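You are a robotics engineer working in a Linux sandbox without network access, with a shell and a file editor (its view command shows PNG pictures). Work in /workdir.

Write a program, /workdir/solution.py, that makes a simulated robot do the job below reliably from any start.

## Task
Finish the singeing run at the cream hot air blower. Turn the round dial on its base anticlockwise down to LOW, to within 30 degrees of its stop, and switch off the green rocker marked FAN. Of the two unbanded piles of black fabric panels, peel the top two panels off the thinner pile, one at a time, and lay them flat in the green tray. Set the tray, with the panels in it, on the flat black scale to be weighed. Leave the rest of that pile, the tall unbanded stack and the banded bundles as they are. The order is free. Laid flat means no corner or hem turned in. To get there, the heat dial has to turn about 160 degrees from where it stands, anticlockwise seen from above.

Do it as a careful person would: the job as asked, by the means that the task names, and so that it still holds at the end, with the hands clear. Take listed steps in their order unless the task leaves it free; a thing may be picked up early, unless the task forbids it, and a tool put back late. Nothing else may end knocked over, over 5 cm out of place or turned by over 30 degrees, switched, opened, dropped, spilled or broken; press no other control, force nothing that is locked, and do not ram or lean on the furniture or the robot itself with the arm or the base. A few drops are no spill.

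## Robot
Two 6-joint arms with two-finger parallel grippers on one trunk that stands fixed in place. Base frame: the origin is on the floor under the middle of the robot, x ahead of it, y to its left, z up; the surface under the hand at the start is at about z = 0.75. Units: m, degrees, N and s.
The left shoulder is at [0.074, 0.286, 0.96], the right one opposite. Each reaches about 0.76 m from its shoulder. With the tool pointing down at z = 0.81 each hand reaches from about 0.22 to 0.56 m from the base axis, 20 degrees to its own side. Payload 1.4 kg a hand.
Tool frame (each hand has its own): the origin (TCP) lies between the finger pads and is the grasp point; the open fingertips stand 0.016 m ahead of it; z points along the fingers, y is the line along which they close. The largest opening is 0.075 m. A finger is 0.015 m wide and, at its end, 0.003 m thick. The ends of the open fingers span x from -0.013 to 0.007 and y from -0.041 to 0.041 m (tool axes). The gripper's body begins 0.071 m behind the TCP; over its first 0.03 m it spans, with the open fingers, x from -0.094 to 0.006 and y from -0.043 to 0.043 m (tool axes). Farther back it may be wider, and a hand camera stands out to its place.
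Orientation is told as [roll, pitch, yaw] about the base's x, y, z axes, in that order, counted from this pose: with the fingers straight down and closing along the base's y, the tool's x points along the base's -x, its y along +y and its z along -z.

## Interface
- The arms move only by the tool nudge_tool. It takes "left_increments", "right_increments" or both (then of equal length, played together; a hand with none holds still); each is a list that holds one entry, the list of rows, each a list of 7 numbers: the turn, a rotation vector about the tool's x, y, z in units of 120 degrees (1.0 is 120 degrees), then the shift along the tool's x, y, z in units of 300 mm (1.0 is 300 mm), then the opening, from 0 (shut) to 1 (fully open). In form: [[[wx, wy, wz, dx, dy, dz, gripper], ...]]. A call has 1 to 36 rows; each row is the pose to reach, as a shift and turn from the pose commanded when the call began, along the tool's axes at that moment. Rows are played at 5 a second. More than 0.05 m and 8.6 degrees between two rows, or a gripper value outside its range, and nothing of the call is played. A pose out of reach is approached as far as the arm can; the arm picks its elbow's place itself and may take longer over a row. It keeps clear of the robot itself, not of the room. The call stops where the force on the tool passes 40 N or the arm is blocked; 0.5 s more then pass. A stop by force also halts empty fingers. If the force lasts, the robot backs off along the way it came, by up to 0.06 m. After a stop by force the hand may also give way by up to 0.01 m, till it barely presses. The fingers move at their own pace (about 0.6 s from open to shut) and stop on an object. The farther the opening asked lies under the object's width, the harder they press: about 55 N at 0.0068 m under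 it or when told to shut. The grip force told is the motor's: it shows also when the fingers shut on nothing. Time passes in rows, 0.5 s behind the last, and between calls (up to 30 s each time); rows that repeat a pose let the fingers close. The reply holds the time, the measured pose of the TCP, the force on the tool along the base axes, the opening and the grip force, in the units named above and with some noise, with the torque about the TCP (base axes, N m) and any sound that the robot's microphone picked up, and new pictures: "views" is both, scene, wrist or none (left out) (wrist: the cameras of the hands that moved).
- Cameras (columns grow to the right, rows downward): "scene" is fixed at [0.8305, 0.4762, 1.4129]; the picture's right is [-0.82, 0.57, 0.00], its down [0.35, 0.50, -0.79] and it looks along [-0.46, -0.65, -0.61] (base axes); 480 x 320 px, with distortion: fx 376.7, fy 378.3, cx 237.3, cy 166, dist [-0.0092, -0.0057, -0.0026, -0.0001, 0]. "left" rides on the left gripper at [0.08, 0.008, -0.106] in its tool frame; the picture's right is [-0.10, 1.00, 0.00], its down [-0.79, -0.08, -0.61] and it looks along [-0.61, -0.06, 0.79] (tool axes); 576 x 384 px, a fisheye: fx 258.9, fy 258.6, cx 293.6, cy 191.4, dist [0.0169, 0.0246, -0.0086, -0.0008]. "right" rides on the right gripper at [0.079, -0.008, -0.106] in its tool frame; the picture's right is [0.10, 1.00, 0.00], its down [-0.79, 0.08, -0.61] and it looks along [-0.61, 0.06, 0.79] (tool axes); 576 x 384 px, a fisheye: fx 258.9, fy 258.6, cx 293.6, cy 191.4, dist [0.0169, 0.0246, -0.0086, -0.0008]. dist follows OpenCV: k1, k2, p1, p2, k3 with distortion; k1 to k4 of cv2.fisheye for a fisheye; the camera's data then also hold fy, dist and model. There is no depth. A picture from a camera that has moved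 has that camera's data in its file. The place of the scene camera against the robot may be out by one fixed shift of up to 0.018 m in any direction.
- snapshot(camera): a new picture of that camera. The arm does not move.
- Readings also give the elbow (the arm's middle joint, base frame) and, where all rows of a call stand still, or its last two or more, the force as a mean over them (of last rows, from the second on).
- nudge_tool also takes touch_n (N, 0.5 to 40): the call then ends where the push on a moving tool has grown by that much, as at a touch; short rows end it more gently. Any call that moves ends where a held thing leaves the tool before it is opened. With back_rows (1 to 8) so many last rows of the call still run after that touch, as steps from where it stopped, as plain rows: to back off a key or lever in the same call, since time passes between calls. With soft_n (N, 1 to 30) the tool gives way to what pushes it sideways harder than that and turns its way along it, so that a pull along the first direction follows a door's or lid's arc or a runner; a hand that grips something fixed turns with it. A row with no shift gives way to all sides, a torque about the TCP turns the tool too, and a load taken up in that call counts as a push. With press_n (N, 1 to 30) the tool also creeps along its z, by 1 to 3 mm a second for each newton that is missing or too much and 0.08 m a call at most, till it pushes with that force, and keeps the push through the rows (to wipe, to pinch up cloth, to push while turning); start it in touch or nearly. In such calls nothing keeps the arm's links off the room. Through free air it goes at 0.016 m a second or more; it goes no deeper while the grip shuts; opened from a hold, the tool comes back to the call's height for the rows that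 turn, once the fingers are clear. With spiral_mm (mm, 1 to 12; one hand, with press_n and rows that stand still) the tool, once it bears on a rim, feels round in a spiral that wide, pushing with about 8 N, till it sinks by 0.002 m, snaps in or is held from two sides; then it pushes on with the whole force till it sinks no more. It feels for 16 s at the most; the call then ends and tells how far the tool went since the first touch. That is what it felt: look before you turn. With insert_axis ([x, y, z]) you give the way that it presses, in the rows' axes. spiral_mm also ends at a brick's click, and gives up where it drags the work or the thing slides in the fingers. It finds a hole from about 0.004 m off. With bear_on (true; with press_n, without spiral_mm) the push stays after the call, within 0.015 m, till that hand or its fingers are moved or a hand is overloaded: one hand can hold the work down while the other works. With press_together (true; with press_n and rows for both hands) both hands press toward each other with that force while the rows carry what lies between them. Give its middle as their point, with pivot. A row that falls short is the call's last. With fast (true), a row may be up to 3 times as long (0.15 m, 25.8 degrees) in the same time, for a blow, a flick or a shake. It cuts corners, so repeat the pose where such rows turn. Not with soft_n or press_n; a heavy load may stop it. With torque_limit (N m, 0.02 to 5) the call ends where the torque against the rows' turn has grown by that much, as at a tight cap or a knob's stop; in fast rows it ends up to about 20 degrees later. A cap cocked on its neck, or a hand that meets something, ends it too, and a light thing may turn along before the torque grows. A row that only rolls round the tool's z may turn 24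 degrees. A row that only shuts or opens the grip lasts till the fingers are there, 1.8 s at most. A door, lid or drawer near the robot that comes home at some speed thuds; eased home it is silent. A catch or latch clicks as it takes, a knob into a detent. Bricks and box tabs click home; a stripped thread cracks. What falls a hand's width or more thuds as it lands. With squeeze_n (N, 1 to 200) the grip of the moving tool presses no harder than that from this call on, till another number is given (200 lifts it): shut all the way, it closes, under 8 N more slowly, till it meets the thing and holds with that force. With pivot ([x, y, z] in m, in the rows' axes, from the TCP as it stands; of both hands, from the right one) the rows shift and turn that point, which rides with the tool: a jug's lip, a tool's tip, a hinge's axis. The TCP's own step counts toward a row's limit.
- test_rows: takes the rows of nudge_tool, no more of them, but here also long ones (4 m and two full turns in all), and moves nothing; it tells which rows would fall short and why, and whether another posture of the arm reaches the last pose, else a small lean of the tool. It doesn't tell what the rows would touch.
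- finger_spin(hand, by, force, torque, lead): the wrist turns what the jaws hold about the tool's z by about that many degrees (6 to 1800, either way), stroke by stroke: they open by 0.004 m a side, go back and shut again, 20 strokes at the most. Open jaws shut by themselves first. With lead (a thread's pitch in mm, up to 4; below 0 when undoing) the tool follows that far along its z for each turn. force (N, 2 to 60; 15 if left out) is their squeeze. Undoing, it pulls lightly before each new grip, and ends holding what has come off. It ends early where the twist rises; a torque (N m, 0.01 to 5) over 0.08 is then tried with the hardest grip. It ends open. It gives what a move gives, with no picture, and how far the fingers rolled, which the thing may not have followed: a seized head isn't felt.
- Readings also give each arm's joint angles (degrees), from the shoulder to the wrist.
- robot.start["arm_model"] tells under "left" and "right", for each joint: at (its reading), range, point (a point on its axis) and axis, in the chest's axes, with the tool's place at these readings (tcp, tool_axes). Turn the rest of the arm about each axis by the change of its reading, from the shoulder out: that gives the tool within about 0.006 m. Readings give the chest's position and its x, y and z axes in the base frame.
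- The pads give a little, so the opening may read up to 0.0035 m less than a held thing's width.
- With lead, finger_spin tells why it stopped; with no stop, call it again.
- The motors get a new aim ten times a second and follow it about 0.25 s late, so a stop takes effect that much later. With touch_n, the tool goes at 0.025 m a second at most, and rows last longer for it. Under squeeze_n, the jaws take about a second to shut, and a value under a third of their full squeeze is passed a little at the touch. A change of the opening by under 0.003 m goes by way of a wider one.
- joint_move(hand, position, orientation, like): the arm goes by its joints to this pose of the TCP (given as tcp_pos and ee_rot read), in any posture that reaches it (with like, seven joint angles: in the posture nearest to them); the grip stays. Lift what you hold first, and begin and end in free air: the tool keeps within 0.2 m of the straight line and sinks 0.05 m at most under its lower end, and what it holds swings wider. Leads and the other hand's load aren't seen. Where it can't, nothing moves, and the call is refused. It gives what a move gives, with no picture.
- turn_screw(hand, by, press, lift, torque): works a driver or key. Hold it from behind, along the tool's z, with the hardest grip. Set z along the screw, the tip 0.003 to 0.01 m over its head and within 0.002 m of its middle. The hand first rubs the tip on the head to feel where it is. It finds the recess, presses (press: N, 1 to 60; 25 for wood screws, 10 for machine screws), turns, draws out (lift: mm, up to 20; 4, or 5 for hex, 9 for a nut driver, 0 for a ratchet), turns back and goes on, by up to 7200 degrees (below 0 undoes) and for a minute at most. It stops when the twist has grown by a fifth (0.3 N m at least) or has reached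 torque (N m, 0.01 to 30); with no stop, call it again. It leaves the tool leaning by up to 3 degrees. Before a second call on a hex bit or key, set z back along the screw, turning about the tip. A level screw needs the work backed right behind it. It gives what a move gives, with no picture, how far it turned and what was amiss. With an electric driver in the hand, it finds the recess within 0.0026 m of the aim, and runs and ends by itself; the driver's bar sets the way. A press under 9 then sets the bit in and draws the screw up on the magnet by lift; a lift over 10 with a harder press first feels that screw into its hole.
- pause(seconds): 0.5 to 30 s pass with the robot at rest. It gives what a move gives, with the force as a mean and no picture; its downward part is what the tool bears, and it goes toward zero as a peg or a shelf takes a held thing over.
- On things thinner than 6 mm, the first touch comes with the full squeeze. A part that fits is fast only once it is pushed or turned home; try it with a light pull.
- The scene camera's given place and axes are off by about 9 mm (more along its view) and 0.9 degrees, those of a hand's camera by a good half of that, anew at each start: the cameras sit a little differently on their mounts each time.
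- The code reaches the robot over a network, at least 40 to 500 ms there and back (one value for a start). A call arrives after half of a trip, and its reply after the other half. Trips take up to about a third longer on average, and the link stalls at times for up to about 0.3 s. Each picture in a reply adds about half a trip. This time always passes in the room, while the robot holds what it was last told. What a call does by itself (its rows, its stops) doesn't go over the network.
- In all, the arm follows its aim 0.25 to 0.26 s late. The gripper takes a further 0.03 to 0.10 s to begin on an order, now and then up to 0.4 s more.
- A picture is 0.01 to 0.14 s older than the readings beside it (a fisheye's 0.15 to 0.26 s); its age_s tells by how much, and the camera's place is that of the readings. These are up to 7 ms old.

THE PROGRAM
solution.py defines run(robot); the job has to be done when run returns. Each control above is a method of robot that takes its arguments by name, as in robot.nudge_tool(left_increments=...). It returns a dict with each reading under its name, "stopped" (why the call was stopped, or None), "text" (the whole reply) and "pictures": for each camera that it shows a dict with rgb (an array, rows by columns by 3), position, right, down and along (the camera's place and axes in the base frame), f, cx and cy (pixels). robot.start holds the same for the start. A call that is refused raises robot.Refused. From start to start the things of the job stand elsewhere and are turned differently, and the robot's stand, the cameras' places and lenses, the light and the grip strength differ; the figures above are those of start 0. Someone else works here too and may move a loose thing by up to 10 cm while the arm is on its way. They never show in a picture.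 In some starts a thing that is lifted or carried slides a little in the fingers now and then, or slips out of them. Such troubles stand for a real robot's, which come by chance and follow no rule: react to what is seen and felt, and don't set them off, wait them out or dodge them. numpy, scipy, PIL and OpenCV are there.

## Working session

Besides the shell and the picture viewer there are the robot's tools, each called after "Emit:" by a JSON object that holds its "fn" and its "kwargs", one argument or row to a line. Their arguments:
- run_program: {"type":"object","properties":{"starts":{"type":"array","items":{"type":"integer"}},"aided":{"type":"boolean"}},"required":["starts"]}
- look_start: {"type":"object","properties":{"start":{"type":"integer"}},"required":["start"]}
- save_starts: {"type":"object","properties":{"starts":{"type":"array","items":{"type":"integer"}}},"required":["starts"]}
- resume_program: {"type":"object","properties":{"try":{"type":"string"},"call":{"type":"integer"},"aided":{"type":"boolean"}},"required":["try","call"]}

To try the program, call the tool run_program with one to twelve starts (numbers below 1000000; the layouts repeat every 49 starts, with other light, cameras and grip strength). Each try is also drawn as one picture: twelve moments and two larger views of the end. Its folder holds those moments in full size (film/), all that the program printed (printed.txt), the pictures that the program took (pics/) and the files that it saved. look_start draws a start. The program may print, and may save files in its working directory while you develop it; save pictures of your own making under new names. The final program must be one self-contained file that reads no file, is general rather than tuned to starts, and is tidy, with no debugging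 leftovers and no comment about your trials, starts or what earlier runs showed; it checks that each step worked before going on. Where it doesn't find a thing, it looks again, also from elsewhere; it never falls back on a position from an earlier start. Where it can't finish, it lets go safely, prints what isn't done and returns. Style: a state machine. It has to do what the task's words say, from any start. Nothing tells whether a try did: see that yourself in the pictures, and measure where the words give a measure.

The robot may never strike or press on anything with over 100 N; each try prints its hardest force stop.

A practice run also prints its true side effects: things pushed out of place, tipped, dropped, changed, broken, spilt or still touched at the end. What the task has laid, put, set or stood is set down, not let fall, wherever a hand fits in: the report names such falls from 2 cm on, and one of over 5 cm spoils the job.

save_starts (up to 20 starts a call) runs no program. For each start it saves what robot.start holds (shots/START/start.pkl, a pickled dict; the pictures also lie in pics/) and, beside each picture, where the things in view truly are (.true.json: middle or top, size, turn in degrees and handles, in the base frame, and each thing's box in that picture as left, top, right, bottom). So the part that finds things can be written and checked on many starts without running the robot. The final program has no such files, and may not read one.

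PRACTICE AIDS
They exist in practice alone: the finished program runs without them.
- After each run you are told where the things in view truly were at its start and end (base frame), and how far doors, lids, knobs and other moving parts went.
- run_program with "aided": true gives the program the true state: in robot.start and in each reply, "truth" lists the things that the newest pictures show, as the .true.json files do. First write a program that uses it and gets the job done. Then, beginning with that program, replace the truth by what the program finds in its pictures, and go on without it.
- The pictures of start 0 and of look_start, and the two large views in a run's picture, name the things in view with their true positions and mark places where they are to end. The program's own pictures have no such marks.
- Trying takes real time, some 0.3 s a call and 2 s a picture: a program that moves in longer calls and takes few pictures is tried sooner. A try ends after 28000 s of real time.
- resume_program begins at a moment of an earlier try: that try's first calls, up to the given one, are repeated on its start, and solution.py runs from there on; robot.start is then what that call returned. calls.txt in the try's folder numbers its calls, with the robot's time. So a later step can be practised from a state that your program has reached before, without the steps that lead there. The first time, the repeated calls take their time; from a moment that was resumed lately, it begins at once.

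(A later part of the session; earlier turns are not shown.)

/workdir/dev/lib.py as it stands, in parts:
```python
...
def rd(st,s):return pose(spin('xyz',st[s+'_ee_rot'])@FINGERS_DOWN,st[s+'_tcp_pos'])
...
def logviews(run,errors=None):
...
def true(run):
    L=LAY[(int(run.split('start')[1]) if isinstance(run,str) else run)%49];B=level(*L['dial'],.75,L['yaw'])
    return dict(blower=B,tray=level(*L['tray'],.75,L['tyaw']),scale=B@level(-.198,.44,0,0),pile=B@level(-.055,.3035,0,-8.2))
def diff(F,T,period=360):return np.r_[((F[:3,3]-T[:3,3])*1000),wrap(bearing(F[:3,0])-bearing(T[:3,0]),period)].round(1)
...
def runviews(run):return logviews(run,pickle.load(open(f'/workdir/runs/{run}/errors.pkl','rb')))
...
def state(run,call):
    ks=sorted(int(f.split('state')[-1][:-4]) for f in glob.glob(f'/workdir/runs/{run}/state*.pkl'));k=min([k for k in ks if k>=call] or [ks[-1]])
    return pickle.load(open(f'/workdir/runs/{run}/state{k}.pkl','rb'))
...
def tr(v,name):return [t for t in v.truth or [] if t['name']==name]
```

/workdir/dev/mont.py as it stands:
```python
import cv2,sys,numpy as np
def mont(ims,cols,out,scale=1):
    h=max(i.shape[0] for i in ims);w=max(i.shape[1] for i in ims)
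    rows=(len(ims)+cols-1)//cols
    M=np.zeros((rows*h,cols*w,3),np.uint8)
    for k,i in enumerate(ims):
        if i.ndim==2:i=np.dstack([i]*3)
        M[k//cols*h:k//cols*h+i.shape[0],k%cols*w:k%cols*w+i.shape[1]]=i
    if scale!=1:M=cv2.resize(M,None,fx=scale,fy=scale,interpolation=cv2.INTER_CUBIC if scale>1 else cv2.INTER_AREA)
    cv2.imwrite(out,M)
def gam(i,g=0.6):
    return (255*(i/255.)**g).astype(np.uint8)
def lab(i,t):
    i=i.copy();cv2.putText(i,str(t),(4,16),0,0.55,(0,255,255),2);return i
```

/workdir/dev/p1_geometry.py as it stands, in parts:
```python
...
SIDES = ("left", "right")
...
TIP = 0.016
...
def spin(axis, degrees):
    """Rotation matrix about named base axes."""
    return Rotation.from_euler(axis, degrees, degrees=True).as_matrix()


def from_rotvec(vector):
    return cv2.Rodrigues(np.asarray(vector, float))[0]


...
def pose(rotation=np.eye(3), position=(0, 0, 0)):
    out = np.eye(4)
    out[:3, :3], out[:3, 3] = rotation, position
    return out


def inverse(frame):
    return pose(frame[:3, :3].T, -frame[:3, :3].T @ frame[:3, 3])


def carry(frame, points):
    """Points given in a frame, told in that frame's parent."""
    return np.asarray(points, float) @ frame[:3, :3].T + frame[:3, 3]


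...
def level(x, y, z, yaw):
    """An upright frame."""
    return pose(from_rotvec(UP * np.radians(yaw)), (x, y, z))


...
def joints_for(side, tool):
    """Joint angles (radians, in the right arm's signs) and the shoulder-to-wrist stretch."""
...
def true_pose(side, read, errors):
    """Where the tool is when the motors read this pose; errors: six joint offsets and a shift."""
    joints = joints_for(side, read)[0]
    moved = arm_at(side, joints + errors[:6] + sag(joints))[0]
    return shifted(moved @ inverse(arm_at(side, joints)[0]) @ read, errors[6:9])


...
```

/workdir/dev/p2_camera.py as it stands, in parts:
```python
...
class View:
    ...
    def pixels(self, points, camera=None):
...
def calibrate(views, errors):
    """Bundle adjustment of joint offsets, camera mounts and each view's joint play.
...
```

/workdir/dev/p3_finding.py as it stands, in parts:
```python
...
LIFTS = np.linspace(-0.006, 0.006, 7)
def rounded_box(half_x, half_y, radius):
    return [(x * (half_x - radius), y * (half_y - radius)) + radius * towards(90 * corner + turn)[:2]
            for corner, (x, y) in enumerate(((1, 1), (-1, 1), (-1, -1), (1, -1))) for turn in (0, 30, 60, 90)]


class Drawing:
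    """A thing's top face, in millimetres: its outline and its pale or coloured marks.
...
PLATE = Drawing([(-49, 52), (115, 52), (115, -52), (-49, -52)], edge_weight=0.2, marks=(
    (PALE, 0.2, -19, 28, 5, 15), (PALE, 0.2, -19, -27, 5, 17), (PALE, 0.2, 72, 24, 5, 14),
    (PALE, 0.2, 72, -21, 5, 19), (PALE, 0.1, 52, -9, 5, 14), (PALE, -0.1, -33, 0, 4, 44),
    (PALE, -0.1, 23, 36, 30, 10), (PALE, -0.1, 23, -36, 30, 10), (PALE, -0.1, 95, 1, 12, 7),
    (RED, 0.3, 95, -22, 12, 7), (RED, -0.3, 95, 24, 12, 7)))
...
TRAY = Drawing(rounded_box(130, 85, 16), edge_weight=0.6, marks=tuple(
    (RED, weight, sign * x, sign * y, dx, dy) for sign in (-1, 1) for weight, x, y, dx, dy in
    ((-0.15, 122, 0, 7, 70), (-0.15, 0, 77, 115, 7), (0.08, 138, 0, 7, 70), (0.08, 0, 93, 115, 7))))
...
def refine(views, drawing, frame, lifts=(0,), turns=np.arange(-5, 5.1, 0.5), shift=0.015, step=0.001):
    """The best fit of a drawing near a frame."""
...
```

Emit:
{"fn": "run_program", "kwargs": {
  "starts": [27,30,32],
  "aided": true
}}

```text
start 27: the program ran to its end; ended at 448 s after 270 calls; force stops 0; side effects: none; picture: runs/016_start27/film.png
truly, at the start (base frame, m): heat dial middle [0.618, -0.24, 0.797], turned to 60.0 degrees (shut -110.0, open 110.0); black quarter panel middle [0.649, 0.052, 0.767], its own corners [[0.569, 0.105, 0.767], [0.557, 0.022, 0.767], [0.728, 0.001, 0.767], [0.709, 0.066, 0.767]], 100% lying open; done tray top [0.386, -0.148, 0.754], turned -88.0 degrees; black quarter panel middle [0.652, 0.051, 0.765], its own corners [[0.568, 0.096, 0.765], [0.564, 0.012, 0.765], [0.737, 0.008, 0.765], [0.711, 0.071, 0.765]], 100% lying open; green tray middle [0.386, -0.148, 0.785], turned -88.0 degrees; kitchen scale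 pan top [0.438, 0.2, 0.768], turned -90.0 degrees; fan switch middle [0.712, -0.216, 0.788], turned to 12.0 degrees (shut -12.0, open 12.0); kitchen scale tare button middle [0.334, 0.145, 0.769], slid to -0.0 (shut 0.0, open 0.002); kitchen scale middle [0.42, 0.2, 0.759], turned -90.0 degrees
truly, at the end (base frame, m): heat dial middle [0.618, -0.24, 0.797], turned to -101.4 degrees (shut -110.0, open 110.0); black quarter panel middle [0.444, 0.21, 0.774], its own corners [[0.492, 0.291, 0.773], [0.409, 0.299, 0.773], [0.397, 0.128, 0.773], [0.462, 0.151, 0.773]], 100% lying open; done tray top [0.443, 0.198, 0.772], turned -90.0 degrees; black quarter panel middle [0.45, 0.206, 0.776], its own corners [[0.48, 0.294, 0.775], [0.397, 0.286, 0.773], [0.423, 0.117, 0.773], [0.481, 0.153, 0.774]], 100% lying open; green tray middle [0.443, 0.198, 0.803], turned -90.0 degrees; kitchen scale pan top [0.438, 0.2, 0.768], turned -90.0 degrees; fan switch middle [0.711, -0.216, 0.788], turned to -12.0 degrees (shut -12.0, open 12.0)
truly, parts that move: heat dial turns from -110 (shut) to 110 (open) degrees: 60 at the start, -101.6 to 60 on the way, -101.4 at the end; fan switch turns from -12 (shut) to 12 (open) degrees: 12 at the start, -12 to 12 on the way, -12 at the end; kitchen scale tare button slides from 0 (shut) to 2 (open) mm: -0 at the start, -0 to -0 on the way, -0 at the end; blower head turns from -12 (shut) to 20 (open) degrees: 0.1 at the start, 0.1 to 0.1 on the way, 0.1 at the end; heater switch turns from -12 (shut) to 12 (open) degrees: -12 at the start, -12 to -12 on the way, -12 at the end

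start 30: the program ran to its end; ended at 839 s after 436 calls; force stops 0; side effects: none; picture: runs/016_start30/film.png
truly, at the start (base frame, m): heat dial middle [0.607, 0.267, 0.797], turned to 60.0 degrees (shut -110.0, open 110.0); black quarter panel middle [0.422, 0.495, 0.767], its own corners [[0.328, 0.477, 0.767], [0.378, 0.409, 0.767], [0.515, 0.516, 0.767], [0.455, 0.548, 0.767]], 100% lying open; done tray top [0.378, 0.194, 0.754], turned -24.0 degrees; black quarter panel middle [0.425, 0.498, 0.765], its own corners [[0.333, 0.47, 0.765], [0.39, 0.407, 0.765], [0.515, 0.527, 0.765], [0.452, 0.553, 0.765]], 100% lying open; green tray middle [0.378, 0.194, 0.785], turned -24.0 degrees; kitchen scale pan top [0.168, 0.451, 0.768], turned -45.0 degrees; fan switch middle [0.657, 0.351, 0.788], turned to 12.0 degrees (shut -12.0, open 12.0); kitchen scale middle [0.156, 0.438, 0.759], turned -45.0 degrees; black quarter panel middle [0.424, 0.495, 0.758], its own corners [[0.331, 0.471, 0.758], [0.385, 0.407, 0.758], [0.515, 0.52, 0.758], [0.454, 0.55, 0.758]], 100% lying open; black quarter panel middle [0.425, 0.495, 0.751], its own corners [[0.331, 0.473, 0.751], [0.384, 0.407, 0.751], [0.517, 0.518, 0.751], [0.456, 0.548, 0.751]], 100% lying open; black quarter panel middle [0.425, 0.5, 0.753], its own corners [[0.332, 0.474, 0.753], [0.387, 0.411, 0.753], [0.515, 0.527, 0.753], [0.453, 0.555, 0.753]], 100% lying open; banded black bundle middle [0.32, 0.599, 0.788], turned -45.0 degrees; black collar panel middle [0.55, 0.433, 0.814], its own corners [[0.451, 0.414, 0.813], [0.51, 0.341, 0.813], [0.628, 0.431, 0.814], [0.569, 0.505, 0.814]], 100% lying open; black collar panel middle [0.551, 0.435, 0.812], its own corners [[0.454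, 0.409, 0.812], [0.518, 0.34, 0.812], [0.629, 0.438, 0.812], [0.564, 0.508, 0.812]], 100% lying open; black collar panel middle [0.55, 0.434, 0.81], its own corners [[0.453, 0.408, 0.81], [0.516, 0.339, 0.81], [0.628, 0.436, 0.81], [0.564, 0.506, 0.81]], 100% lying open; black collar panel middle [0.55, 0.435, 0.808], its own corners [[0.452, 0.415, 0.808], [0.51, 0.342, 0.808], [0.628, 0.432, 0.808], [0.569, 0.506, 0.808]], 100% lying open
truly, at the end (base frame, m): heat dial middle [0.607, 0.267, 0.797], turned to 60.0 degrees (shut -110.0, open 110.0); black quarter panel middle [0.422, 0.495, 0.767], its own corners [[0.328, 0.477, 0.767], [0.378, 0.409, 0.767], [0.515, 0.516, 0.767], [0.455, 0.548, 0.767]], 100% lying open; done tray top [0.378, 0.194, 0.754], turned -24.0 degrees; black quarter panel middle [0.425, 0.498, 0.765], its own corners [[0.333, 0.47, 0.765], [0.39, 0.407, 0.765], [0.515, 0.527, 0.765], [0.452, 0.553, 0.765]], 100% lying open; green tray middle [0.378, 0.194, 0.785], turned -24.0 degrees; kitchen scale pan top [0.168, 0.451, 0.768], turned -45.0 degrees; fan switch middle [0.657, 0.351, 0.788], turned to 12.0 degrees (shut -12.0, open 12.0); plastic template middle [-0.172, 0.759, 0.751], turned -45.0 degrees; taped steel rod middle [-0.032, 0.862, 0.758], turned -40.0 degrees; press stroke dial middle [-0.457, 0.891, 0.751], turned to 0.0 degrees (shut -120.0, open 120.0); press speed dial middle [-0.506, 0.878, 0.751], turned to 0.0 degrees (shut -120.0, open 120.0); black wooden stick middle [-0.006, 0.925, 0.756], turned -43.0 degrees
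truly, parts that move: heat dial turns from -110 (shut) to 110 (open) degrees: 60 at the start, 60 to 60 on the way, 60 at the end; fan switch turns from -12 (shut) to 12 (open) degrees: 12 at the start, 12 to 12 on the way, 12 at the end; blower head turns from -12 (shut) to 20 (open) degrees: 0.1 at the start, 0.1 to 0.1 on the way, 0.1 at the end; press stroke dial turns from -120 (shut) to 120 (open) degrees: 0 at the start, 0 to 0 on the way, 0 at the end; press speed dial turns from -120 (shut) to 120 (open) degrees: 0 at the start, 0 to 0 on the way, 0 at the end

start 32: the program ran to its end; ended at 494 s after 272 calls; force stops 0; side effects: none; picture: runs/016_start32/film.png
truly, at the start (base frame, m): heat dial middle [0.618, -0.29, 0.797], turned to 60.0 degrees (shut -110.0, open 110.0); black quarter panel middle [0.649, 0.002, 0.767], its own corners [[0.569, 0.055, 0.767], [0.557, -0.028, 0.767], [0.728, -0.049, 0.767], [0.709, 0.016, 0.767]], 100% lying open; done tray top [0.382, -0.236, 0.754], turned 104.0 degrees; black quarter panel middle [0.652, 0.001, 0.765], its own corners [[0.568, 0.046, 0.765], [0.564, -0.038, 0.765], [0.737, -0.042, 0.765], [0.711, 0.021, 0.765]], 100% lying open; green tray middle [0.382, -0.236, 0.785], turned 104.0 degrees; kitchen scale pan top [0.438, 0.15, 0.768], turned -90.0 degrees; fan switch middle [0.712, -0.266, 0.788], turned to 12.0 degrees (shut -12.0, open 12.0); kitchen scale middle [0.42, 0.15, 0.759], turned -90.0 degrees; kitchen scale tare button middle [0.334, 0.095, 0.769], slid to -0.0 (shut 0.0, open 0.002); white rubber band middle [0.605, 0.273, 0.786]; banded black panel middle [0.649, 0.267, 0.821], its own corners [[0.563, 0.306, 0.821], [0.57, 0.222, 0.824], [0.736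, 0.231, 0.821], [0.706, 0.291, 0.821]], 100% lying open; banded black panel middle [0.65, 0.265, 0.819], its own corners [[0.563, 0.305, 0.819], [0.564, 0.221, 0.819], [0.737, 0.227, 0.819], [0.707, 0.288, 0.819]], 100% lying open; banded black panel middle [0.65, 0.265, 0.817], its own corners [[0.562, 0.304, 0.817], [0.564, 0.22, 0.817], [0.737, 0.227, 0.817], [0.707, 0.288, 0.817]], 100% lying open; banded black panel middle [0.65, 0.264, 0.816], its own corners [[0.563, 0.304, 0.815], [0.564, 0.22, 0.815], [0.737, 0.226, 0.815], [0.707, 0.287, 0.815]], 100% lying open; banded black panel middle [0.65, 0.264, 0.814], its own corners [[0.563, 0.304, 0.813], [0.563, 0.221, 0.813], [0.736, 0.226, 0.814], [0.707, 0.288, 0.814]], 100% lying open; banded black panel middle [0.65, 0.265, 0.812], its own corners [[0.563, 0.304, 0.812], [0.564, 0.22, 0.812], [0.737, 0.228, 0.812], [0.707, 0.289, 0.812]], 100% lying open
truly, at the end (base frame, m): heat dial middle [0.618, -0.29, 0.797], turned to -106.1 degrees (shut -110.0, open 110.0); black quarter panel middle [0.458, 0.148, 0.774], its own corners [[0.478, 0.238, 0.773], [0.398, 0.223, 0.774], [0.438, 0.055, 0.773], [0.492, 0.097, 0.773]], 100% lying open; done tray top [0.446, 0.149, 0.772], turned 90.0 degrees; black quarter panel middle [0.457, 0.144, 0.776], its own corners [[0.485, 0.233, 0.779], [0.405, 0.217, 0.776], [0.429, 0.054, 0.775], [0.487, 0.09, 0.775]], 100% lying open; green tray middle [0.446, 0.149, 0.803], turned 90.0 degrees; kitchen scale pan top [0.438, 0.15, 0.768], turned -90.0 degrees; fan switch middle [0.711, -0.266, 0.788], turned to -12.0 degrees (shut -12.0, open 12.0)
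truly, parts that move: heat dial turns from -110 (shut) to 110 (open) degrees: 60 at the start, -106.1 to 60 on the way, -106.1 at the end; fan switch turns from -12 (shut) to 12 (open) degrees: 12 at the start, -12 to 12 on the way, -12 at the end; kitchen scale tare button slides from 0 (shut) to 2 (open) mm: -0 at the start, -0 to -0 on the way, -0 at the end; blower head turns from -12 (shut) to 20 (open) degrees: 0.1 at the start, 0.1 to 0.1 on the way, 0.1 at the end; heater switch turns from -12 (shut) to 12 (open) degrees: -12 at the start, -12 to -12 on the way, -12 at the end
```

```bash
cd /workdir/runs; cat > ../dev/o.sh <<'E'
for r in "$@"; do echo "== $r"; cat /workdir/runs/$(basename $r)/out.txt | paste -sd' ' | sed 's/  */ /g; s/ t=\([0-9]*\)\.[0-9]/,\1s/g; s/>> /| /g; s/check_/c/g; s/-> //g' | cut -c1-${W:-2500}; done
E
bash ../dev/o.sh 016*
```

```text
== 016_start27
| survey #1,0s found | cpanels #46,48s in tray 0 0.0 too few | peel #53,78s missed | peel #68,112s missed | peel #81,134s held | lay #94,159s [tray 0.55 0.55] [tray 0.62 0.61] laid | cpanels #104,174s in tray 1 0.0 too few | peel #111,189s held | lay #128,227s [tray 0.50 0.50] [tray 0.63 0.62] laid | cpanels #138,242s in tray 2 0.006661247794452925 flat | ctray #145,257s off | carry_tray #151,264s [tray 0.52 0.54] [tray 0.45 0.52] [slid 0.000] [slid 0.000] [slid -0.003] [slid -0.000] [slid 0.000] [slid -0.000] [scale 0.43 0.43] [scale 0.23 0.26] set | ctray #195,322s on | cdial #201,329s dial 1.105686902999878 167.0 high | turn_dial #205,338s # 219 {'right hand out of reach, approached as far as the arm can': "row 1 (row 1: the arm can't take that pose from this posture; short by 0.0 m and 3.0 degrees)"} # 225 {'right hand out of reach, approached as far as the arm can': "row 1 (row 1: the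 arm can't take that pose from this posture; short by 0.0 m and 4.0 degrees)"} # 237 {'right hand out of reach, approached as far as the arm can': "row 1 (row 1: the arm can't take that pose from this posture; short by 0.0 m and 5.0 degrees)"} turned | cdial #239,390s dial 0.972192645072937 13.999999999999986 low | cfan #242,395s on | press_fan #248,407s # 255 {'heard': 'click'} pressed | cfan #258,419s off
== 016_start30
| survey #1,0s missing | survey #48,53s # 48 {'right hand out of reach, approached as far as the arm can': 'row 1 (row 1: joint 4 at its end (1 is at the shoulder); short by 0.009 m and 1.0 degrees)'} Trouble in survey: the hands could not look round | survey #51,80s # 51 {'right hand out of reach, approached as far as the arm can': 'row 7 (row 7: joint 4 at its end (1 is at the shoulder); short by 0.03 m and 3.0 degrees)'} Trouble in survey: the hands could not look round Not done: finding all the things of the job. | cpanels #54,88s Trouble in cpanels: the tray is not where it was | cpanels #67,113s Trouble in cpanels: the tray is not where it was | cpanels #80,138s Trouble in cpanels: the tray is not where it was | cpanels #93,163s Trouble in cpanels: the tray is not where it was | cpanels #106,188s Trouble in cpanels: the tray is not where it was | cpanels #119,213s Trouble in cpanels: the tray is not where it was | cpanels #132,238s Trouble in cpanels: the tray is not where it was | cpanels #145,264s Trouble in cpanels: the tray is not where it was | cpanels #158,289s Trouble in cpanels: the tray is not where it was | cpanels #171,314s Trouble in cpanels: the tray is not where it was | cpanels #184,339s Trouble in cpanels: the tray is not where it was | cpanels #197,364s Trouble in cpanels: the tray is not where it was Not done: laying two panels flat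 in the tray. | ctray #210,390s Trouble in ctray: the tray is not where it was | ctray #223,415s Trouble in ctray: the tray is not where it was | ctray #236,441s Trouble in ctray: the tray is not where it was | ctray #249,466s Trouble in ctray: the tray is not where it was | ctray #262,491s Trouble in ctray: the tray is not where it was | ctray #275,516s Trouble in ctray: the tray is not where it was | ctray #288,541s Trouble in ctray: the tray is not where it was Not done: setting the tray on the scale. | cdial #301,567s Trouble in cdial: the blower is not where it was | cdial #314,593s Trouble in cdial: the blower is not where it was | cdial #327,620s Trouble in cdial: the blower is not where it was | cdial #340,646s Trouble in cdial: the blower is not where it was | cdial #353,673s Trouble in cdial: the blower is not where it was Not done: turning the dial down to LOW. | cfan #366,699s Trouble in cfan: the blower is not where it was | cfan #379,726s Trouble in cfan: the blower is not where it was | cfan #392,752s Trouble in cfan: the blower is not where it was | cfan #405,779s Trouble in cfan: the blow
== 016_start32
| survey #1,0s found | cpanels #46,55s in tray 0 0.0 too few | peel #53,88s held | lay #71,129s [tray 0.52 0.52] [tray 0.77 0.77] laid | cpanels #82,147s in tray 1 0.011736484209274202 too few | peel #89,167s held | lay #103,206s [tray 0.44 0.44] [tray 0.76 0.76] laid | cpanels #117,227s in tray 1 0.0057096409666739355 flat | ctray #124,244s off | carry_tray #130,252s [tray 0.23 0.28] [tray 0.52 0.52] [slid 0.000] [slid 0.000] [slid -0.000] [slid 0.000] [slid 0.000] [slid 0.000] [scale 0.47 0.47] [scale 0.24 0.44] set | ctray #168,310s on | cdial #175,326s dial 1.0033700466156006 158.0 high | turn_dial #179,336s turned | cdial #220,400s dial 1.0243271589279175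 29.0 high | turn_dial #223,405s turned | cdial #236,426s dial 1.004289150238037 8.0 low | cfan #239,432s on | press_fan #245,444s # 257 {'heard': 'click'} pressed | cfan #260,463s off
```

```bash
cd /workdir/dev; cat > t17.py <<'E'
from lib import *
run='016_start30';S=state(run,47);T=true(run)
for s in SIDES:print(np.degrees(S[0][s][:6]),S[0][s][6:9]*1000,np.degrees(S[0][s][9:12]),S[0][s][12:]*1000)
for n,F in S[1].items():print(n,diff(F,T[n]))
V=logviews(run)[:18];E={s:np.zeros(15) for s in SIDES};n,X=calibrate(V,E);print(n,len(X),np.percentile(X[:,2],[10,25,50,75]))
V=runviews(run)
for v in V[18:22]:print(v.call,v.side,refine([v],TRAY,S[1]['tray']).score,(f:=refine([v],TRAY,S[1]['tray'],np.arange(-.03,.031,.005),range(-6,7,2),.04,.002)).score,diff(f.frame,T['tray'],180))
E
python3 t17.py; python3 calls.py 016_start27 l 53 94 p | cut -c1-140; python3 calls.py 016_start27 r 205 239 d
```

```text
[-0.25   0.124 -0.227 -0.429 -0.519  3.598] [-2.152  0.059  1.686] [-0.153  0.009  0.209] [ 0.322  5.741 -7.984]
[ 0.236 -0.178 -0.072  3.978 -0.428 -0.725] [16.844 -0.316 -2.278] [-0.183  0.311  0.439] [-5.374  1.085  2.28 ]
pile [54.5 60.  19.   5.2]
blower [-3.6  1.8 33.   0. ]
tray [ -1.3   1.5  69.  180. ]
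{'left': 1040, 'right': 1435} 333 [0.745 0.747 0.75  0.806]
56 left 1.5890067188840063e-18 0.007203579880297184 [-45.2   1.3  54.    6. ]
59 left 0.2063666433095932 0.23358988761901855 [-19.   15.9  69.    2. ]
62 left 0.0 0.0 [51.5 21.8 39.  -6. ]
65 left 0.0 3.7446786862762927e-19 [25.9 -6.2 99.  -2. ]
57 98s n23 [619.6  72.9 809.8] l34 s-2.3 [-7  3  0] g61.1/0 [649  52 767]^767 [652  51 765]^765  
58 99s n3 [622.2  72.3 784.4] l31 s-0.5 [-10   5   1] g61.1/0 [649  52 767]^767 [652  51 765]^765  
59 100s n1 [622.1  72.8 779.8] l31 s-0.4 [-1  0  3] g61.1/0 [649  52 767]^767 [652  51 765]^765  
60 101s n1 [622.8  73.3 777.7] l31 s-0.5 [ 1 -1  2] g61.1/0 [649  52 767]^767 [652  51 765]^765  
61 103s n7 [623.6  73.4 762.9] l33 s-1.4 [ 3 -2 10] g61.1/0 [650  51 767]^768 [653  51 765]^767  
62 107s n2 [635.9  74.3 767. ] l36 s-1.7 [-5  1  8] g6.1/24 [659  62 774]^796 [659  58 768]^788  
63 109s n5 [628.9  76.  778.8] l32 s-0.2 [0 0 1] g5.2/25 [653  64 781]^810 [652  62 772]^799  
64 110s n1 [628.8  76.  778.5] l32 s-0.2 [-5  3  2] g5.2/24 [653  64 781]^810 [652  62 772]^799  
65 110s n2 [632.1  74.9 774.9] l33 s-0.7 [ 2 -1  3] g5.2/25 [655  62 778]^807 [655  60 771]^796  
66 112s n1 [627.6  77.1 767.2] l32 s-0.3 [-3  2  2] g61.2/0 [655  59 768]^772 [655  55 766]^769  
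67 113s n2 [617.5  77.5 795.1] l32 s-0.9 [14 -6 -1] g61.4/0 [654  59 768]^772 [654  56 766]^769  
68 117s n17 [604.3  60.6 838.1] l-0 s24.4 [ 5 -3  0] g74.9/0 [654  59 768]^772 [654  56 766]^769  
71 122s n16 [604.9  67.9 809.4] l31 s-1.7 [-5  2  0] g57.7/0 [654  59 768]^772 [654  56 766]^769  
72 124s n3 [609.3  68.2 784.2] l29 s-0.4 [0 0 0] g57.7/0 [654  59 768]^772 [654  56 766]^769  
73 124s n1 [607.1  68.8 776.4] l29 s-0.2 [-7  3  2] g57.7/0 [654  59 768]^772 [654  56 766]^769  
74 126s n5 [609.   67.8 763.8] l31 s-1.3 [ 5 -3  7] g57.8/0 [655  59 767]^771 [655  55 765]^769  
75 129s n2 [614.1  68.  765. ] l32 s-1.3 [ 5 -3  6] g10.4/22 [654  56 771]^784 [655  53 767]^777  
76 131s n4 [609.7  69.9 777.9] l29 s-0.2 [-7  4  0] g5.3/26 [648  58 782]^799 [650  54 773]^788  
77 132s n1 [609.7  69.9 777.9] l29 s-0.2 [-7  3  1] g5.3/26 [648  57 782]^799 [650  53 773]^788  
78 133s n2 [610.8  68.5 771.7] l29 s-0.3 [-5  2  3] g5.3/26 [649  58 777]^794 [651  53 769]^782  
79 134s n1 [610.2  69.8 766.7] l29 s0.0 [2 0 2] g58.1/0 [653  54 768]^773 [651  51 765]^770  
80 135s n2 [605.   72.6 793.7] l31 s-0.7 [ 6 -3 -1] g58.2/0 [653  54 768]^773 [651  51 766]^771  
81 139s n16 [607.6  62.9 836.2] l-0 s24.1 [ 3 -2 -1] g75.2/0 [653  54 768]^773 [651  51 766]^771  
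84 144s n16 [647.8  65.6 812.4] l40 s-1.5 [-2  0  1] g65.9/0 [653  54 768]^773 [651  51 766]^771  
85 146s n3 [648.5  66.6 784.4] l37 s-0.2 [-5  2  0] g65.9/0 [653  54 768]^773 [651  51 766]^771  
86 147s n1 [646.2  68.  775.8] l37 s-0.1 [-12   5   0] g65.9/0 [653  54 768]^773 [651  51 766]^771  
87 148s n4 [649.1  66.1 765.4] l39 s-1.0 [ 7 -2  4] g65.9/0 [655  53 768]^773 [653  51 765]^770  
88 152s n2 [652.2  66.8 766.9] l39 s-0.9 [-7  4  3] g13.0/22 [657  58 772]^788 [652  50 765]^771  
89 153s n4 [649.   68.4 772.7] l37 s-0.1 [ 2  0 -2] g12.9/21 [654  60 775]^792 [651  50 766]^772  
90 154s n1 [649.   68.1 773.2] l37 s-0.1 [-6  3  0] g12.9/22 [654  60 775]^793 [651  50 766]^772  
91 155s n3 [649.5  67.7 773.5] l37 s-0.2 [ 4 -1  0] g2.9/38 [653  59 778]^800 [652  50 766]^771  
92 156s n3 [649.   67.3 773.1] l37 s-0.1 [1 0 0] g3.2/27 [653  59 778]^801 [652  50 766]^771  
93 160s n14 [595.   91.  944.7] l37 s-0.3 [11 -6  1] g3.2/27 [596  80 946]^970 [651  50 766]^771  
205 344s n20 [ 608.7 -226.8  810.2] l45 s0.6 [-3 -2  3] g50.0/0 60.0 12.0  
206 345s n1 [ 606.9 -227.3  805.2] l45 s0.7 [3 1 2] g50.0/0 60.0 12.0  
207 346s n3 [ 619.6 -243.4  785.2] l45 s0.2 [-10  -4   1] g50.0/0 60.0 12.0  
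208 347s n1 [ 620.1 -243.7  785.1] l45 s0.3 [-6 -2  1] g50.0/0 60.0 12.0  
209 348s n1 [ 622.5 -242.7  784.8] l45 s0.4 [-6 -2  2] g50.0/0 60.0 12.0  
210 350s n3 [ 622.7 -242.6  784.6] l45 s0.0 [-6 -2  2] g29.6/18 59.9 12.0  
211 352s n7 [ 625.6 -240.8  784. ] l45 s-0.2 [0 2 4] g29.6/18 27.8 12.0  
212 353s n1 [ 627.  -242.4  784.9] l46 s0.0 [1 1 2] g49.7/0 27.8 12.0  
213 355s n6 [ 625.9 -243.8  784.8] l45 s1.0 [-9 -4  2] g49.7/0 27.8 12.0  
214 356s n1 [ 626.2 -242.7  785.4] l46 s1.0 [5 1 2] g49.7/0 27.8 12.0  
215 356s n1 [ 624.4 -243.9  785.6] l46 s1.1 [7 1 1] g49.7/0 27.8 12.0  
216 357s n1 [ 621.7 -244.1  785.4] l47 s1.1 [6 2 2] g49.6/0 27.8 12.0  
217 360s n3 [ 622.6 -240.8  785.5] l47 s2.1 [3 1 1] g29.7/20 24.0 12.0  
218 362s n7 [ 624.5 -238.1  784.7] l47 s1.4 [7 1 0] g29.8/20 -7.0 12.0  
219 363s n1 [ 624.8 -237.4  785.4] l47 s1.6 [0 0 1] g49.7/0 -7.0 12.0  
220 365s n6 [ 612.7 -244.3  785.1] l48 s2.8 [-7 -3  3] g50.0/0 -4.4 12.0  
221 366s n1 [ 619.2 -243.9  784.7] l47 s2.3 [-5 -2  4] g49.7/0 -4.4 12.0  
222 366s n1 [ 622.6 -243.7  784.7] l48 s2.2 [-10  -3   4] g49.7/0 -4.4 12.0  
223 369s n3 [ 624.  -242.9  784.5] l48 s2.1 [-4 -1  4] g29.4/20 -4.5 12.0  
224 371s n7 [ 627.2 -240.5  784. ] l49 s1.0 [6 2 2] g29.5/20 -35.4 12.0  
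225 372s n1 [ 627.1 -240.3  785. ] l49 s0.8 [-1  0  0] g49.6/0 -35.6 12.0  
226 374s n6 [ 630.4 -242.7  784.7] l49 s3.7 [-8 -4  6] g49.4/0 -35.6 12.0  
227 375s n1 [ 627.4 -243.5  785. ] l49 s3.8 [4 1 5] g49.4/0 -35.6 12.0  
228 376s n1 [ 622.9 -244.   785. ] l49 s3.8 [4 1 4] g49.4/0 -35.6 12.0  
229 378s n3 [ 623.4 -241.2  784.7] l49 s4.8 [2 2 5] g29.6/21 -38.7 12.0  
230 380s n7 [ 625.4 -237.4  784.2] l51 s3.2 [4 2 3] g29.7/21 -69.7 12.0  
231 381s n1 [ 625.6 -235.7  784. ] l51 s2.7 [4 0 3] g49.6/0 -69.7 12.0  
232 382s n6 [ 618.2 -242.7  784.8] l49 s3.7 [-3 -1  6] g49.6/0 -69.7 12.0  
233 383s n1 [ 619.7 -243.2  784.5] l49 s3.4 [-8 -3  6] g49.6/0 -69.7 12.0  
234 384s n1 [ 622.8 -242.4  784.5] l49 s3.4 [-7 -3  5] g49.6/0 -69.7 12.0  
235 386s n3 [ 623.7 -242.1  784.1] l49 s3.6 [-1  0  6] g29.2/20 -70.6 12.0  
236 388s n7 [ 625.8 -239.7  783.1] l50 s1.7 [0 1 6] g29.4/20 -101.6 12.0  
237 390s n1 [ 626.9 -239.9  785.8] l50 s1.6 [1 1 1] g50.6/0 -101.4 12.0  
238 391s n2 [ 596.9 -236.   785.3] l48 s1.3 [ 7  2 -2] g50.6/0 -101.4 12.0  
```

```bash
cd /workdir/dev; cat > drift.py <<'E'
from lib import *
run,s,a,b=sys.argv[1],{'l':'left','r':'right'}[sys.argv[2]],int(sys.argv[3]),int(sys.argv[4]);minrows=int(sys.argv[5]) if len(sys.argv)>5 else 0
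L=pickle.load(open(f'/workdir/runs/{run}/log.pkl','rb'));aim=rd(L[0][2],s)
for k,(n,kw,r) in enumerate(L):
    if n!='nudge_tool' or s+'_increments' not in kw:continue
    rows=kw[s+'_increments'][0];w=np.array(rows[-1]);aim=aim@pose(from_rotvec(np.radians(w[:3]*120)),w[3:6]*.3);R=rd(r,s)
    if a<=k<b and len(rows)>=minrows:print(k,len(rows),'d',((R[:3,3]-aim[:3,3])*1000).round(),'dq',np.degrees(joints_for(s,R)[0]-joints_for(s,aim)[0]).round(1),f'st {joints_for(s,aim)[1]:.3f} {joints_for(s,R)[1]:.3f}',{k:v for k,v in kw.items() if 'incr' not in k} or '','OUT'*('out of reach' in r['text']))
    if r['stopped'] or s+' hand out of reach' in r['text']:aim=R
E
python3 drift.py 016_start27 r 205 228; echo; python3 drift.py 016_start27 l 40 270 12; python3 drift.py 016_start30 l 43 55;  python3 - <<'E'
import pickle
L=pickle.load(open('/workdir/runs/016_start30/log.pkl','rb'))
print([l for l in L[48][2]['text'].split('\n') if not l.startswith(('left_','right_','chest','truth'))][:6], len(L[48][1]['left_increments'][0]), L[46][2].get('time_s'))
E
```

```text
205 20 d [1. 0. 5.] dq [-0.2 -0.7  0.2 -0.2 -0.6 -0.4] st 0.444 0.444  
206 1 d [1. 0. 5.] dq [-0.1 -0.8  0.4 -0.4 -0.5 -0.3] st 0.442 0.441  
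207 3 d [-0.  0.  6.] dq [ 0.1 -0.9  0.4  0.2  0.2  0. ] st 0.446 0.445  
208 1 d [-2. -0.  7.] dq [ 0.1 -1.3  1.  -0.1  0.1  0. ] st 0.448 0.445  
209 1 d [-1.  0.  7.] dq [ 0.1 -1.2  0.7  0.   0.1 -0. ] st 0.449 0.447  
210 3 d [-0.  0.  7.] dq [ 0.1 -0.8  0.1  0.6  0.4  0. ] st 0.449 0.449 {'squeeze_n': 20} 
211 7 d [1. 0. 6.] dq [ 0.2 -0.6 -0.3  0.7  0.8  0.4] st 0.393 0.394  
212 1 d [ 2. -2.  7.] dq [-0.1 -0.6 -0.3  0.4  0.5  0.1] st 0.393 0.394 {'squeeze_n': 200} 
213 6 d [ 3. -1.  7.] dq [-0.3 -1.   0.3 -0.4 -0.5 -0.2] st 0.449 0.448  
214 1 d [ 7. -1.  9.] dq [-0.2 -0.1 -1.4  0.1  0.  -0.3] st 0.445 0.448  
215 1 d [10. -1. 10.] dq [-0.2  0.1 -1.8 -0.3  0.8 -0.4] st 0.440 0.444  
216 1 d [10. -2. 11.] dq [-0.2 -0.1 -1.4 -0.6  0.9 -0.5] st 0.438 0.441  
217 3 d [11.  1. 11.] dq [-0.  -0.4 -0.6 -1.8  0.6 -0.3] st 0.438 0.439 {'squeeze_n': 20} 
218 7 d [11.  2. 10.] dq [ 0.1  0.1 -1.3 -1.1  0.6  1.1] st 0.382 0.386  
219 1 d [11.  2. 11.] dq [ 0.1  0.  -1.3 -1.2  0.7  1.2] st 0.382 0.386 {'squeeze_n': 200} OUT
220 6 d [ 0. -2. 11.] dq [ 0.1 -3.2  5.5 -6.4  1.  -0.5] st 0.438 0.424  
221 1 d [-2. -3. 10.] dq [ 0.1 -3.5  6.  -5.9  1.2 -0.5] st 0.447 0.433  
222 1 d [-2. -3. 10.] dq [ 0.1 -3.3  5.7 -5.7  1.3 -0.4] st 0.450 0.437  
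223 3 d [-0. -2. 10.] dq [ 0.2 -2.9  4.7 -5.   1.5 -0.1] st 0.450 0.439 {'squeeze_n': 20} 
224 7 d [ 1. -2.  9.] dq [ 0.2 -1.7  3.3 -4.9  1.7  0.7] st 0.394 0.384  
225 1 d [ 1. -2. 10.] dq [ 0.3 -1.8  3.4 -5.1  1.9  0.6] st 0.394 0.384 {'squeeze_n': 200} OUT
226 6 d [ 5. -2. 10.] dq [ 0.2 -2.8  5.8 -8.4  2.  -0.4] st 0.450 0.436  
227 1 d [10. -3. 10.] dq [ 0.1 -1.8  4.1 -8.2  2.4 -0.7] st 0.442 0.432  

41 12 d [ 3.  0. -1.] dq [-0.1  0.2  0.1 -0.4  0.4  0.5] st 0.439 0.438  
57 23 d [-2. -1.  5.] dq [-0.1 -1.9  2.8 -1.7  0.  -0.1] st 0.491 0.487  
68 17 d [ 1.  2. -9.] dq [ 0.2  1.2 -0.4 -0.2 -0.1 -0.2] st 0.480 0.480  
71 16 d [-2. -2.  4.] dq [-0.1 -0.7  0.2  0.6  0.6  0.4] st 0.484 0.483  
81 16 d [ -0.   3. -11.] dq [ 0.3  1.1  0.1 -0.2 -0.  -0.4] st 0.484 0.484  
84 16 d [ 1. -2.  7.] dq [-0.1 -0.5 -0.5  0.4  0.4  0.6] st 0.486 0.487  
93 14 d [  2.   1. -10.] dq [ 0.2  1.1  0.1 -0.3  0.1  0.2] st 0.486 0.486  
94 12 d [-2.  2. -9.] dq [-0.1  0.2  1.2 -0.5 -0.3 -0.8] st 0.484 0.482  
104 30 d [2. 2. 3.] dq [ 0.1  0.4 -0.7 -0.1  0.  -0.1] st 0.351 0.353  
115 24 d [ 0. -3.  5.] dq [-0.2 -0.8  0.8 -0.9  0.   0.1] st 0.486 0.485  
127 14 d [ 1.  1. -9.] dq [ 0.1  0.6  0.6 -0.6  0.1  0.5] st 0.486 0.485  
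128 12 d [0. 1. 3.] dq [-0.  -0.8  1.  -0.7 -0.4 -0.7] st 0.492 0.490  
138 30 d [2. 3. 2.] dq [ 0.2  0.7 -0.8 -0.1  0.   0.4] st 0.351 0.353  
152 28 d [-0. -0.  3.] dq [-0.  -0.5  0.4 -0.2  0.1  0.3] st 0.493 0.493  
266 19 d [ 0.  2. -6.] dq [-0.   0.1  0.6  0.5  0.3  0.4] st 0.381 0.379  
43 12 d [4. 0. 0.] dq [-0.2  0.5 -0.6 -0.2  0.3  0.1] st 0.439 0.440  
48 12 d [-42. 332.   8.] dq [ 59.3 -39.8  59.2 -34.2  -0.5   3.3] st 0.516 0.449  OUT
49 13 d [-254.  129.  -41.] dq [81.8 -1.5 14.  -5.8 25.1 18. ] st 0.353 0.304  
51 12 d [-167.  428.   30.] dq [ 97.7 -52.6  69.6 -40.   21.1  35.6] st 0.516 0.424  OUT
52 13 d [-359.  232.  -86.] dq [ 94.9  36.2  -2.9 -13.5  43.6  29.1] st 0.353 0.362  
54 15 d [-126.  439.   36.] dq [ 90.1 -33.7  32.2 -33.5  10.2  30.7] st 0.405 0.300  
['time_s: 74.4', 'right hand out of reach, approached as far as the arm can: row 1 (row 1: joint 4 at its end (1 is at the shoulder); short by 0.009 m and 1.0 degrees)', "left joints allow a turn about the tool's z of: [120.0, -120.0]", "right joints allow a turn about the tool's z of: [120.0, -120.0]"] 12 53.8
```

```bash
cd /workdir/dev; cat > t18.py <<'E'
from lib import *
ims=[]
for run,k in (('015_start2',81),('015_start9',147),('016_start27',104),('016_start32',82)):
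    V=runviews(run);E=pickle.load(open(f'/workdir/runs/{run}/errors.pkl','rb'))
    v=[v for v in V if v.side=='left'][-1];g=v.state['left_finger_gap'];T=true_pose('left',v.read,E['left'])
    print(run,np.degrees(E['left'][9:12]),E['left'][12:]*1000)
    for sg in (-1,1):
        P=np.array([(x,sg*(g/2+y),TIP) for x,y in ((.007,0),(.007,.003),(-.007,.003),(-.007,0))]);uv=v.pixels(carry(T,P));u0=v.pixels(carry(v.read,P),v.given)
        c=uv[0].round().astype(int)-15;im=cv2.resize(gam(v.rgb[c[1]:c[1]+40,c[0]:c[0]+30,::-1],.8),None,fx=5.6,fy=5.6,interpolation=cv2.INTER_CUBIC)
        cv2.polylines(im,[np.int32((uv-c+.5)*5.6)],True,(0,0,255));cv2.polylines(im,[np.int32((u0-c+.5)*5.6)],True,(255,255,0));ims.append(im)
mont(ims,8,'/workdir/view/a.png')
E
python3 t18.py; python3 drift.py 016_start32 r 179 240 3 | cut -c1-90
```

```text
015_start2 [0.227 0.147 0.029] [ 5.292 -4.242 -4.921]
015_start9 [-0.003  0.385  0.217] [ 1.169 -1.9    3.973]
016_start27 [ 0.031 -0.016  0.361] [-4.34  -0.464 -3.467]
016_start32 [-0.203  0.018  0.125] [-2.688 -4.873  0.214]
179 20 d [2. 0. 5.] dq [-0.1 -0.4 -0.5  0.5 -0.3  0. ] st 0.447 0.449  
187 3 d [-2. -1.  4.] dq [ 0.1 -0.7  0.4  0.6  0.5  0.3] st 0.454 0.453  
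193 3 d [ 4.  0. -0.] dq [ 0.   0.3  0.  -1.3  0.2 -0.1] st 0.451 0.450 {'squeeze_n': 20} 
194 7 d [ 3.  0. -1.] dq [ 0.   0.5 -0.6 -0.1  0.3  1.2] st 0.404 0.405  
196 6 d [ 1. -1.  4.] dq [-0.2 -0.5  0.1 -0.2 -0.4 -0.3] st 0.451 0.450  
199 3 d [0. 0. 4.] dq [-0.1 -0.9  0.9 -0.6 -0.4 -0.2] st 0.455 0.453 {'squeeze_n': 20} 
200 7 d [ 0. -2.  4.] dq [ 0.  -0.4 -0.1  0.4  1.   1. ] st 0.408 0.408  
202 6 d [-0. -1.  5.] dq [-0.2 -1.   0.9 -0.6 -0.6 -0.4] st 0.455 0.453  
206 3 d [3. 1. 6.] dq [-0.1 -0.7  0.1 -0.5 -0.4 -0.1] st 0.451 0.451 {'squeeze_n': 20} 
207 7 d [ 3. -1.  5.] dq [ 0.2 -0.2 -0.7  0.6  1.1  1.1] st 0.404 0.406  
209 6 d [ 3. -1.  5.] dq [-0.2 -0.8  0.5 -0.9 -0.2 -0.6] st 0.451 0.450  
211 3 d [3. 0. 4.] dq [-0.1 -0.5  0.2 -0.7 -0.3 -0.3] st 0.451 0.451 {'squeeze_n': 20} 
212 7 d [ 3. -1.  4.] dq [-0.  -0.2 -0.5  0.4  0.7  1. ] st 0.404 0.406  
214 6 d [ 1. -0.  4.] dq [-0.1 -0.8  0.6 -0.6 -0.4 -0.4] st 0.451 0.450  
216 3 d [1. 1. 5.] dq [ 0.  -0.7  0.3 -0.2 -0.3  0.1] st 0.453 0.452 {'squeeze_n': 20} 
217 7 d [ 1. -1.  4.] dq [ 0.  -0.3 -0.3  0.5  0.7  0.8] st 0.406 0.407  
220 16 d [ 0. -2.  5.] dq [-0.1 -0.7  0.4 -0.3  0.4  0.3] st 0.465 0.464  
223 20 d [ 1. -0.  5.] dq [-0.2 -0.7  0.1 -0.1 -0.7 -0.5] st 0.447 0.446  
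226 3 d [-3.  0.  6.] dq [ 0.1 -1.1  0.7  0.6  0.2  0.1] st 0.451 0.449  
232 3 d [4. 2. 2.] dq [ 0.2 -0.1  0.1 -1.1  0.2 -0. ] st 0.449 0.449 {'squeeze_n': 20} 
233 5 d [3. 1. 2.] dq [ 0.2  0.1 -0.4 -0.2  0.4  1.1] st 0.412 0.413  
236 17 d [ 1. -3.  5.] dq [-0.2 -0.5 -0.1  0.1  0.4  0.6] st 0.464 0.464  
239 3 d [-0. -2.  5.] dq [-0.1 -0.7  0.3 -0.1  0.4  0.5] st 0.465 0.465  
```

View /workdir/view/a.png

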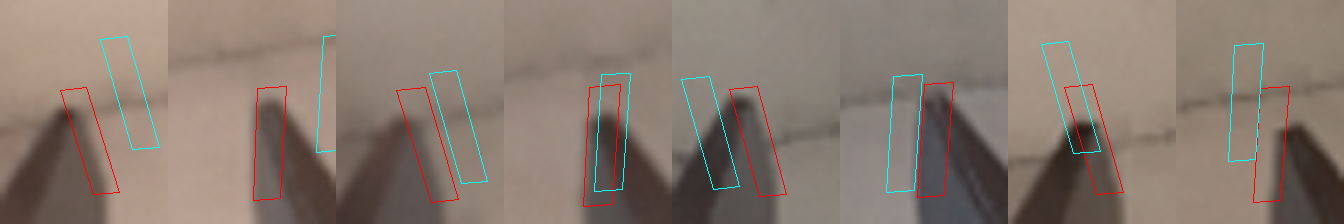

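```bash
cd /workdir/dev; cat > t19.py <<'E'
from lib import *
ims=[]
for run in ('016_start27','016_start32'):
    V=runviews(run);P0=state(run,999)[1]['blower']
    for v in [v for v in V if v.call>242][:4]:
        p=refine([v],PLATE,P0);P=p.frame;now=tr(v,'fan switch')[0]['now'];print(run,v.call,now,p.score,carry(inverse(P),v.camera[:3,3]),P[:3,3])
        c=v.pixels(carry(P,(.09,.004,.004))).astype(int)-55;k=3;im=cv2.resize(gam(v.rgb[max(0,c[1]):c[1]+110,c[0]:c[0]+110,::-1],.8),None,fx=k,fy=k,interpolation=cv2.INTER_CUBIC);c[1]=max(0,c[1])
        for y,a in ((.024,now),(-.022,-12)):
            F=P@pose(spin('y',a),(.094,y,.001))
            uv=v.pixels(carry(F,[(-.012,-.0075,.0055),(.012,-.0075,.0055),(.012,.0075,.0055),(-.012,.0075,.0055)]))
            for q in uv:cv2.circle(im,tuple(np.int32((q-c+.5)*k)),1,(0,255,255),-1)
        ims.append(lab(im,now))
mont(ims,4,'/workdir/view/a.png')
E
python3 t19.py
```

```text
016_start27 244 12.0 0.8481206893920898 [-0.045 -0.056  0.146] [ 0.617 -0.236  0.781]
016_start27 247 12.0 0.6486209630966187 [-0.103  0.124  0.096] [ 0.618 -0.24   0.781]
016_start27 260 -12.0 0.8679565191268921 [-0.048 -0.049  0.147] [ 0.618 -0.24   0.781]
016_start27 263 -12.0 0.6741334199905396 [-0.103  0.117  0.096] [ 0.618 -0.239  0.781]
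016_start32 244 12.0 0.9207941293716431 [-0.066  0.14   0.132] [ 0.614 -0.291  0.785]
016_start32 262 -12.0 0.9886565208435059 [-0.036 -0.041  0.177] [ 0.615 -0.293  0.785]
016_start32 265 -12.0 0.952314019203186 [-0.066  0.136  0.132] [ 0.615 -0.291  0.785]
016_start32 270 -12.0 0.0 [-0.634  0.694  0.429] [ 0.6   -0.305  0.785]
```

View /workdir/view/a.png

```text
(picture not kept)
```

```bash
cd /workdir/dev; cat > t19.py <<'E'
from lib import *
Ds=[Drawing(rounded_box(11,6.5,0.5)),Drawing(rounded_box(11.5,7,0.5))]
for run in ('015_start2','015_start9','016_start27','016_start32'):
    V=runviews(run);P0=state(run,999)[1]['blower']
    for v in V[18:]:
        c=carry(inverse(P0),v.camera[:3,3])
        if np.linalg.norm(c)>.22 or not tr(v,'fan switch'):continue
        p=refine([v],PLATE,P0);q=refine([v],PLATE,P0,LIFTS);P=q.frame
        if p.score<.5:continue
        o=''
        for D,h in ((Ds[0],.0055),(Ds[1],.0065)):
            o+=' | '+' '.join('%.2f'%refine([v],D,P@pose(spin('y',a),(.094,.024,.001))@level(0,0,h,0),turns=(0,),shift=.002,step=.0005).score for a in (-12,0,12))
        print(run[-7:],v.call,c,f'{p.score:.2f} {q.score:.2f} {(P[2,3]-P0[2,3])*1000:.0f}',tr(v,'fan switch')[0]['now'],o)
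E
python3 t19.py
```

```text
_start2 315 [-0.053 -0.058  0.191] 1.12 1.15 4 12.0  | 0.64 0.76 0.80 | 0.65 0.77 0.80
_start2 341 [-0.052 -0.062  0.191] 1.12 1.12 0 12.0  | 0.56 0.74 0.80 | 0.54 0.73 0.79
_start2 366 [-0.05  -0.057  0.191] 1.15 1.15 4 12.0  | 0.56 0.73 0.83 | 0.59 0.73 0.80
_start9 372 [-0.049 -0.06   0.184] 1.16 1.16 2 12.0  | 0.57 0.73 0.80 | 0.55 0.72 0.80
_start9 400 [-0.044 -0.065  0.188] 1.10 1.10 0 12.0  | 0.56 0.76 0.80 | 0.51 0.72 0.78
start27 204 [-0.03  -0.059  0.175] 0.92 0.96 4 12.0  | 0.53 0.70 0.81 | 0.51 0.70 0.81
start27 241 [-0.045 -0.058  0.146] 0.88 0.92 4 12.0  | 0.43 0.58 0.82 | 0.44 0.63 0.80
start27 244 [-0.045 -0.056  0.146] 0.85 0.90 4 12.0  | 0.47 0.62 0.83 | 0.49 0.66 0.81
start27 247 [-0.1    0.122  0.096] 0.65 0.65 0 12.0  | 0.29 0.39 0.49 | 0.25 0.40 0.50
start27 260 [-0.047 -0.053  0.147] 0.87 0.91 4 -12.0  | 0.86 0.64 0.40 | 0.85 0.64 0.52
start27 263 [-0.098  0.117  0.096] 0.67 0.67 0 -12.0  | 0.51 0.35 0.27 | 0.52 0.42 0.28
start32 178 [-0.042 -0.045  0.174] 0.98 0.98 0 12.0  | 0.58 0.72 0.83 | 0.57 0.73 0.82
start32 222 [-0.038 -0.047  0.177] 0.97 0.97 2 12.0  | 0.58 0.74 0.81 | 0.60 0.74 0.80
start32 238 [-0.039 -0.048  0.177] 0.98 0.98 0 12.0  | 0.57 0.74 0.81 | 0.59 0.74 0.81
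start32 241 [-0.039 -0.048  0.177] 0.96 0.97 2 12.0  | 0.60 0.75 0.83 | 0.62 0.76 0.83
start32 244 [-0.067  0.139  0.132] 0.92 0.92 0 12.0  | 0.33 0.44 0.63 | 0.32 0.43 0.64
start32 262 [-0.036 -0.044  0.177] 0.99 0.99 2 -12.0  | 0.84 0.63 0.58 | 0.84 0.66 0.57
start32 265 [-0.066  0.135  0.132] 0.95 0.95 0 -12.0  | 0.55 0.35 0.20 | 0.50 0.38 0.20
```

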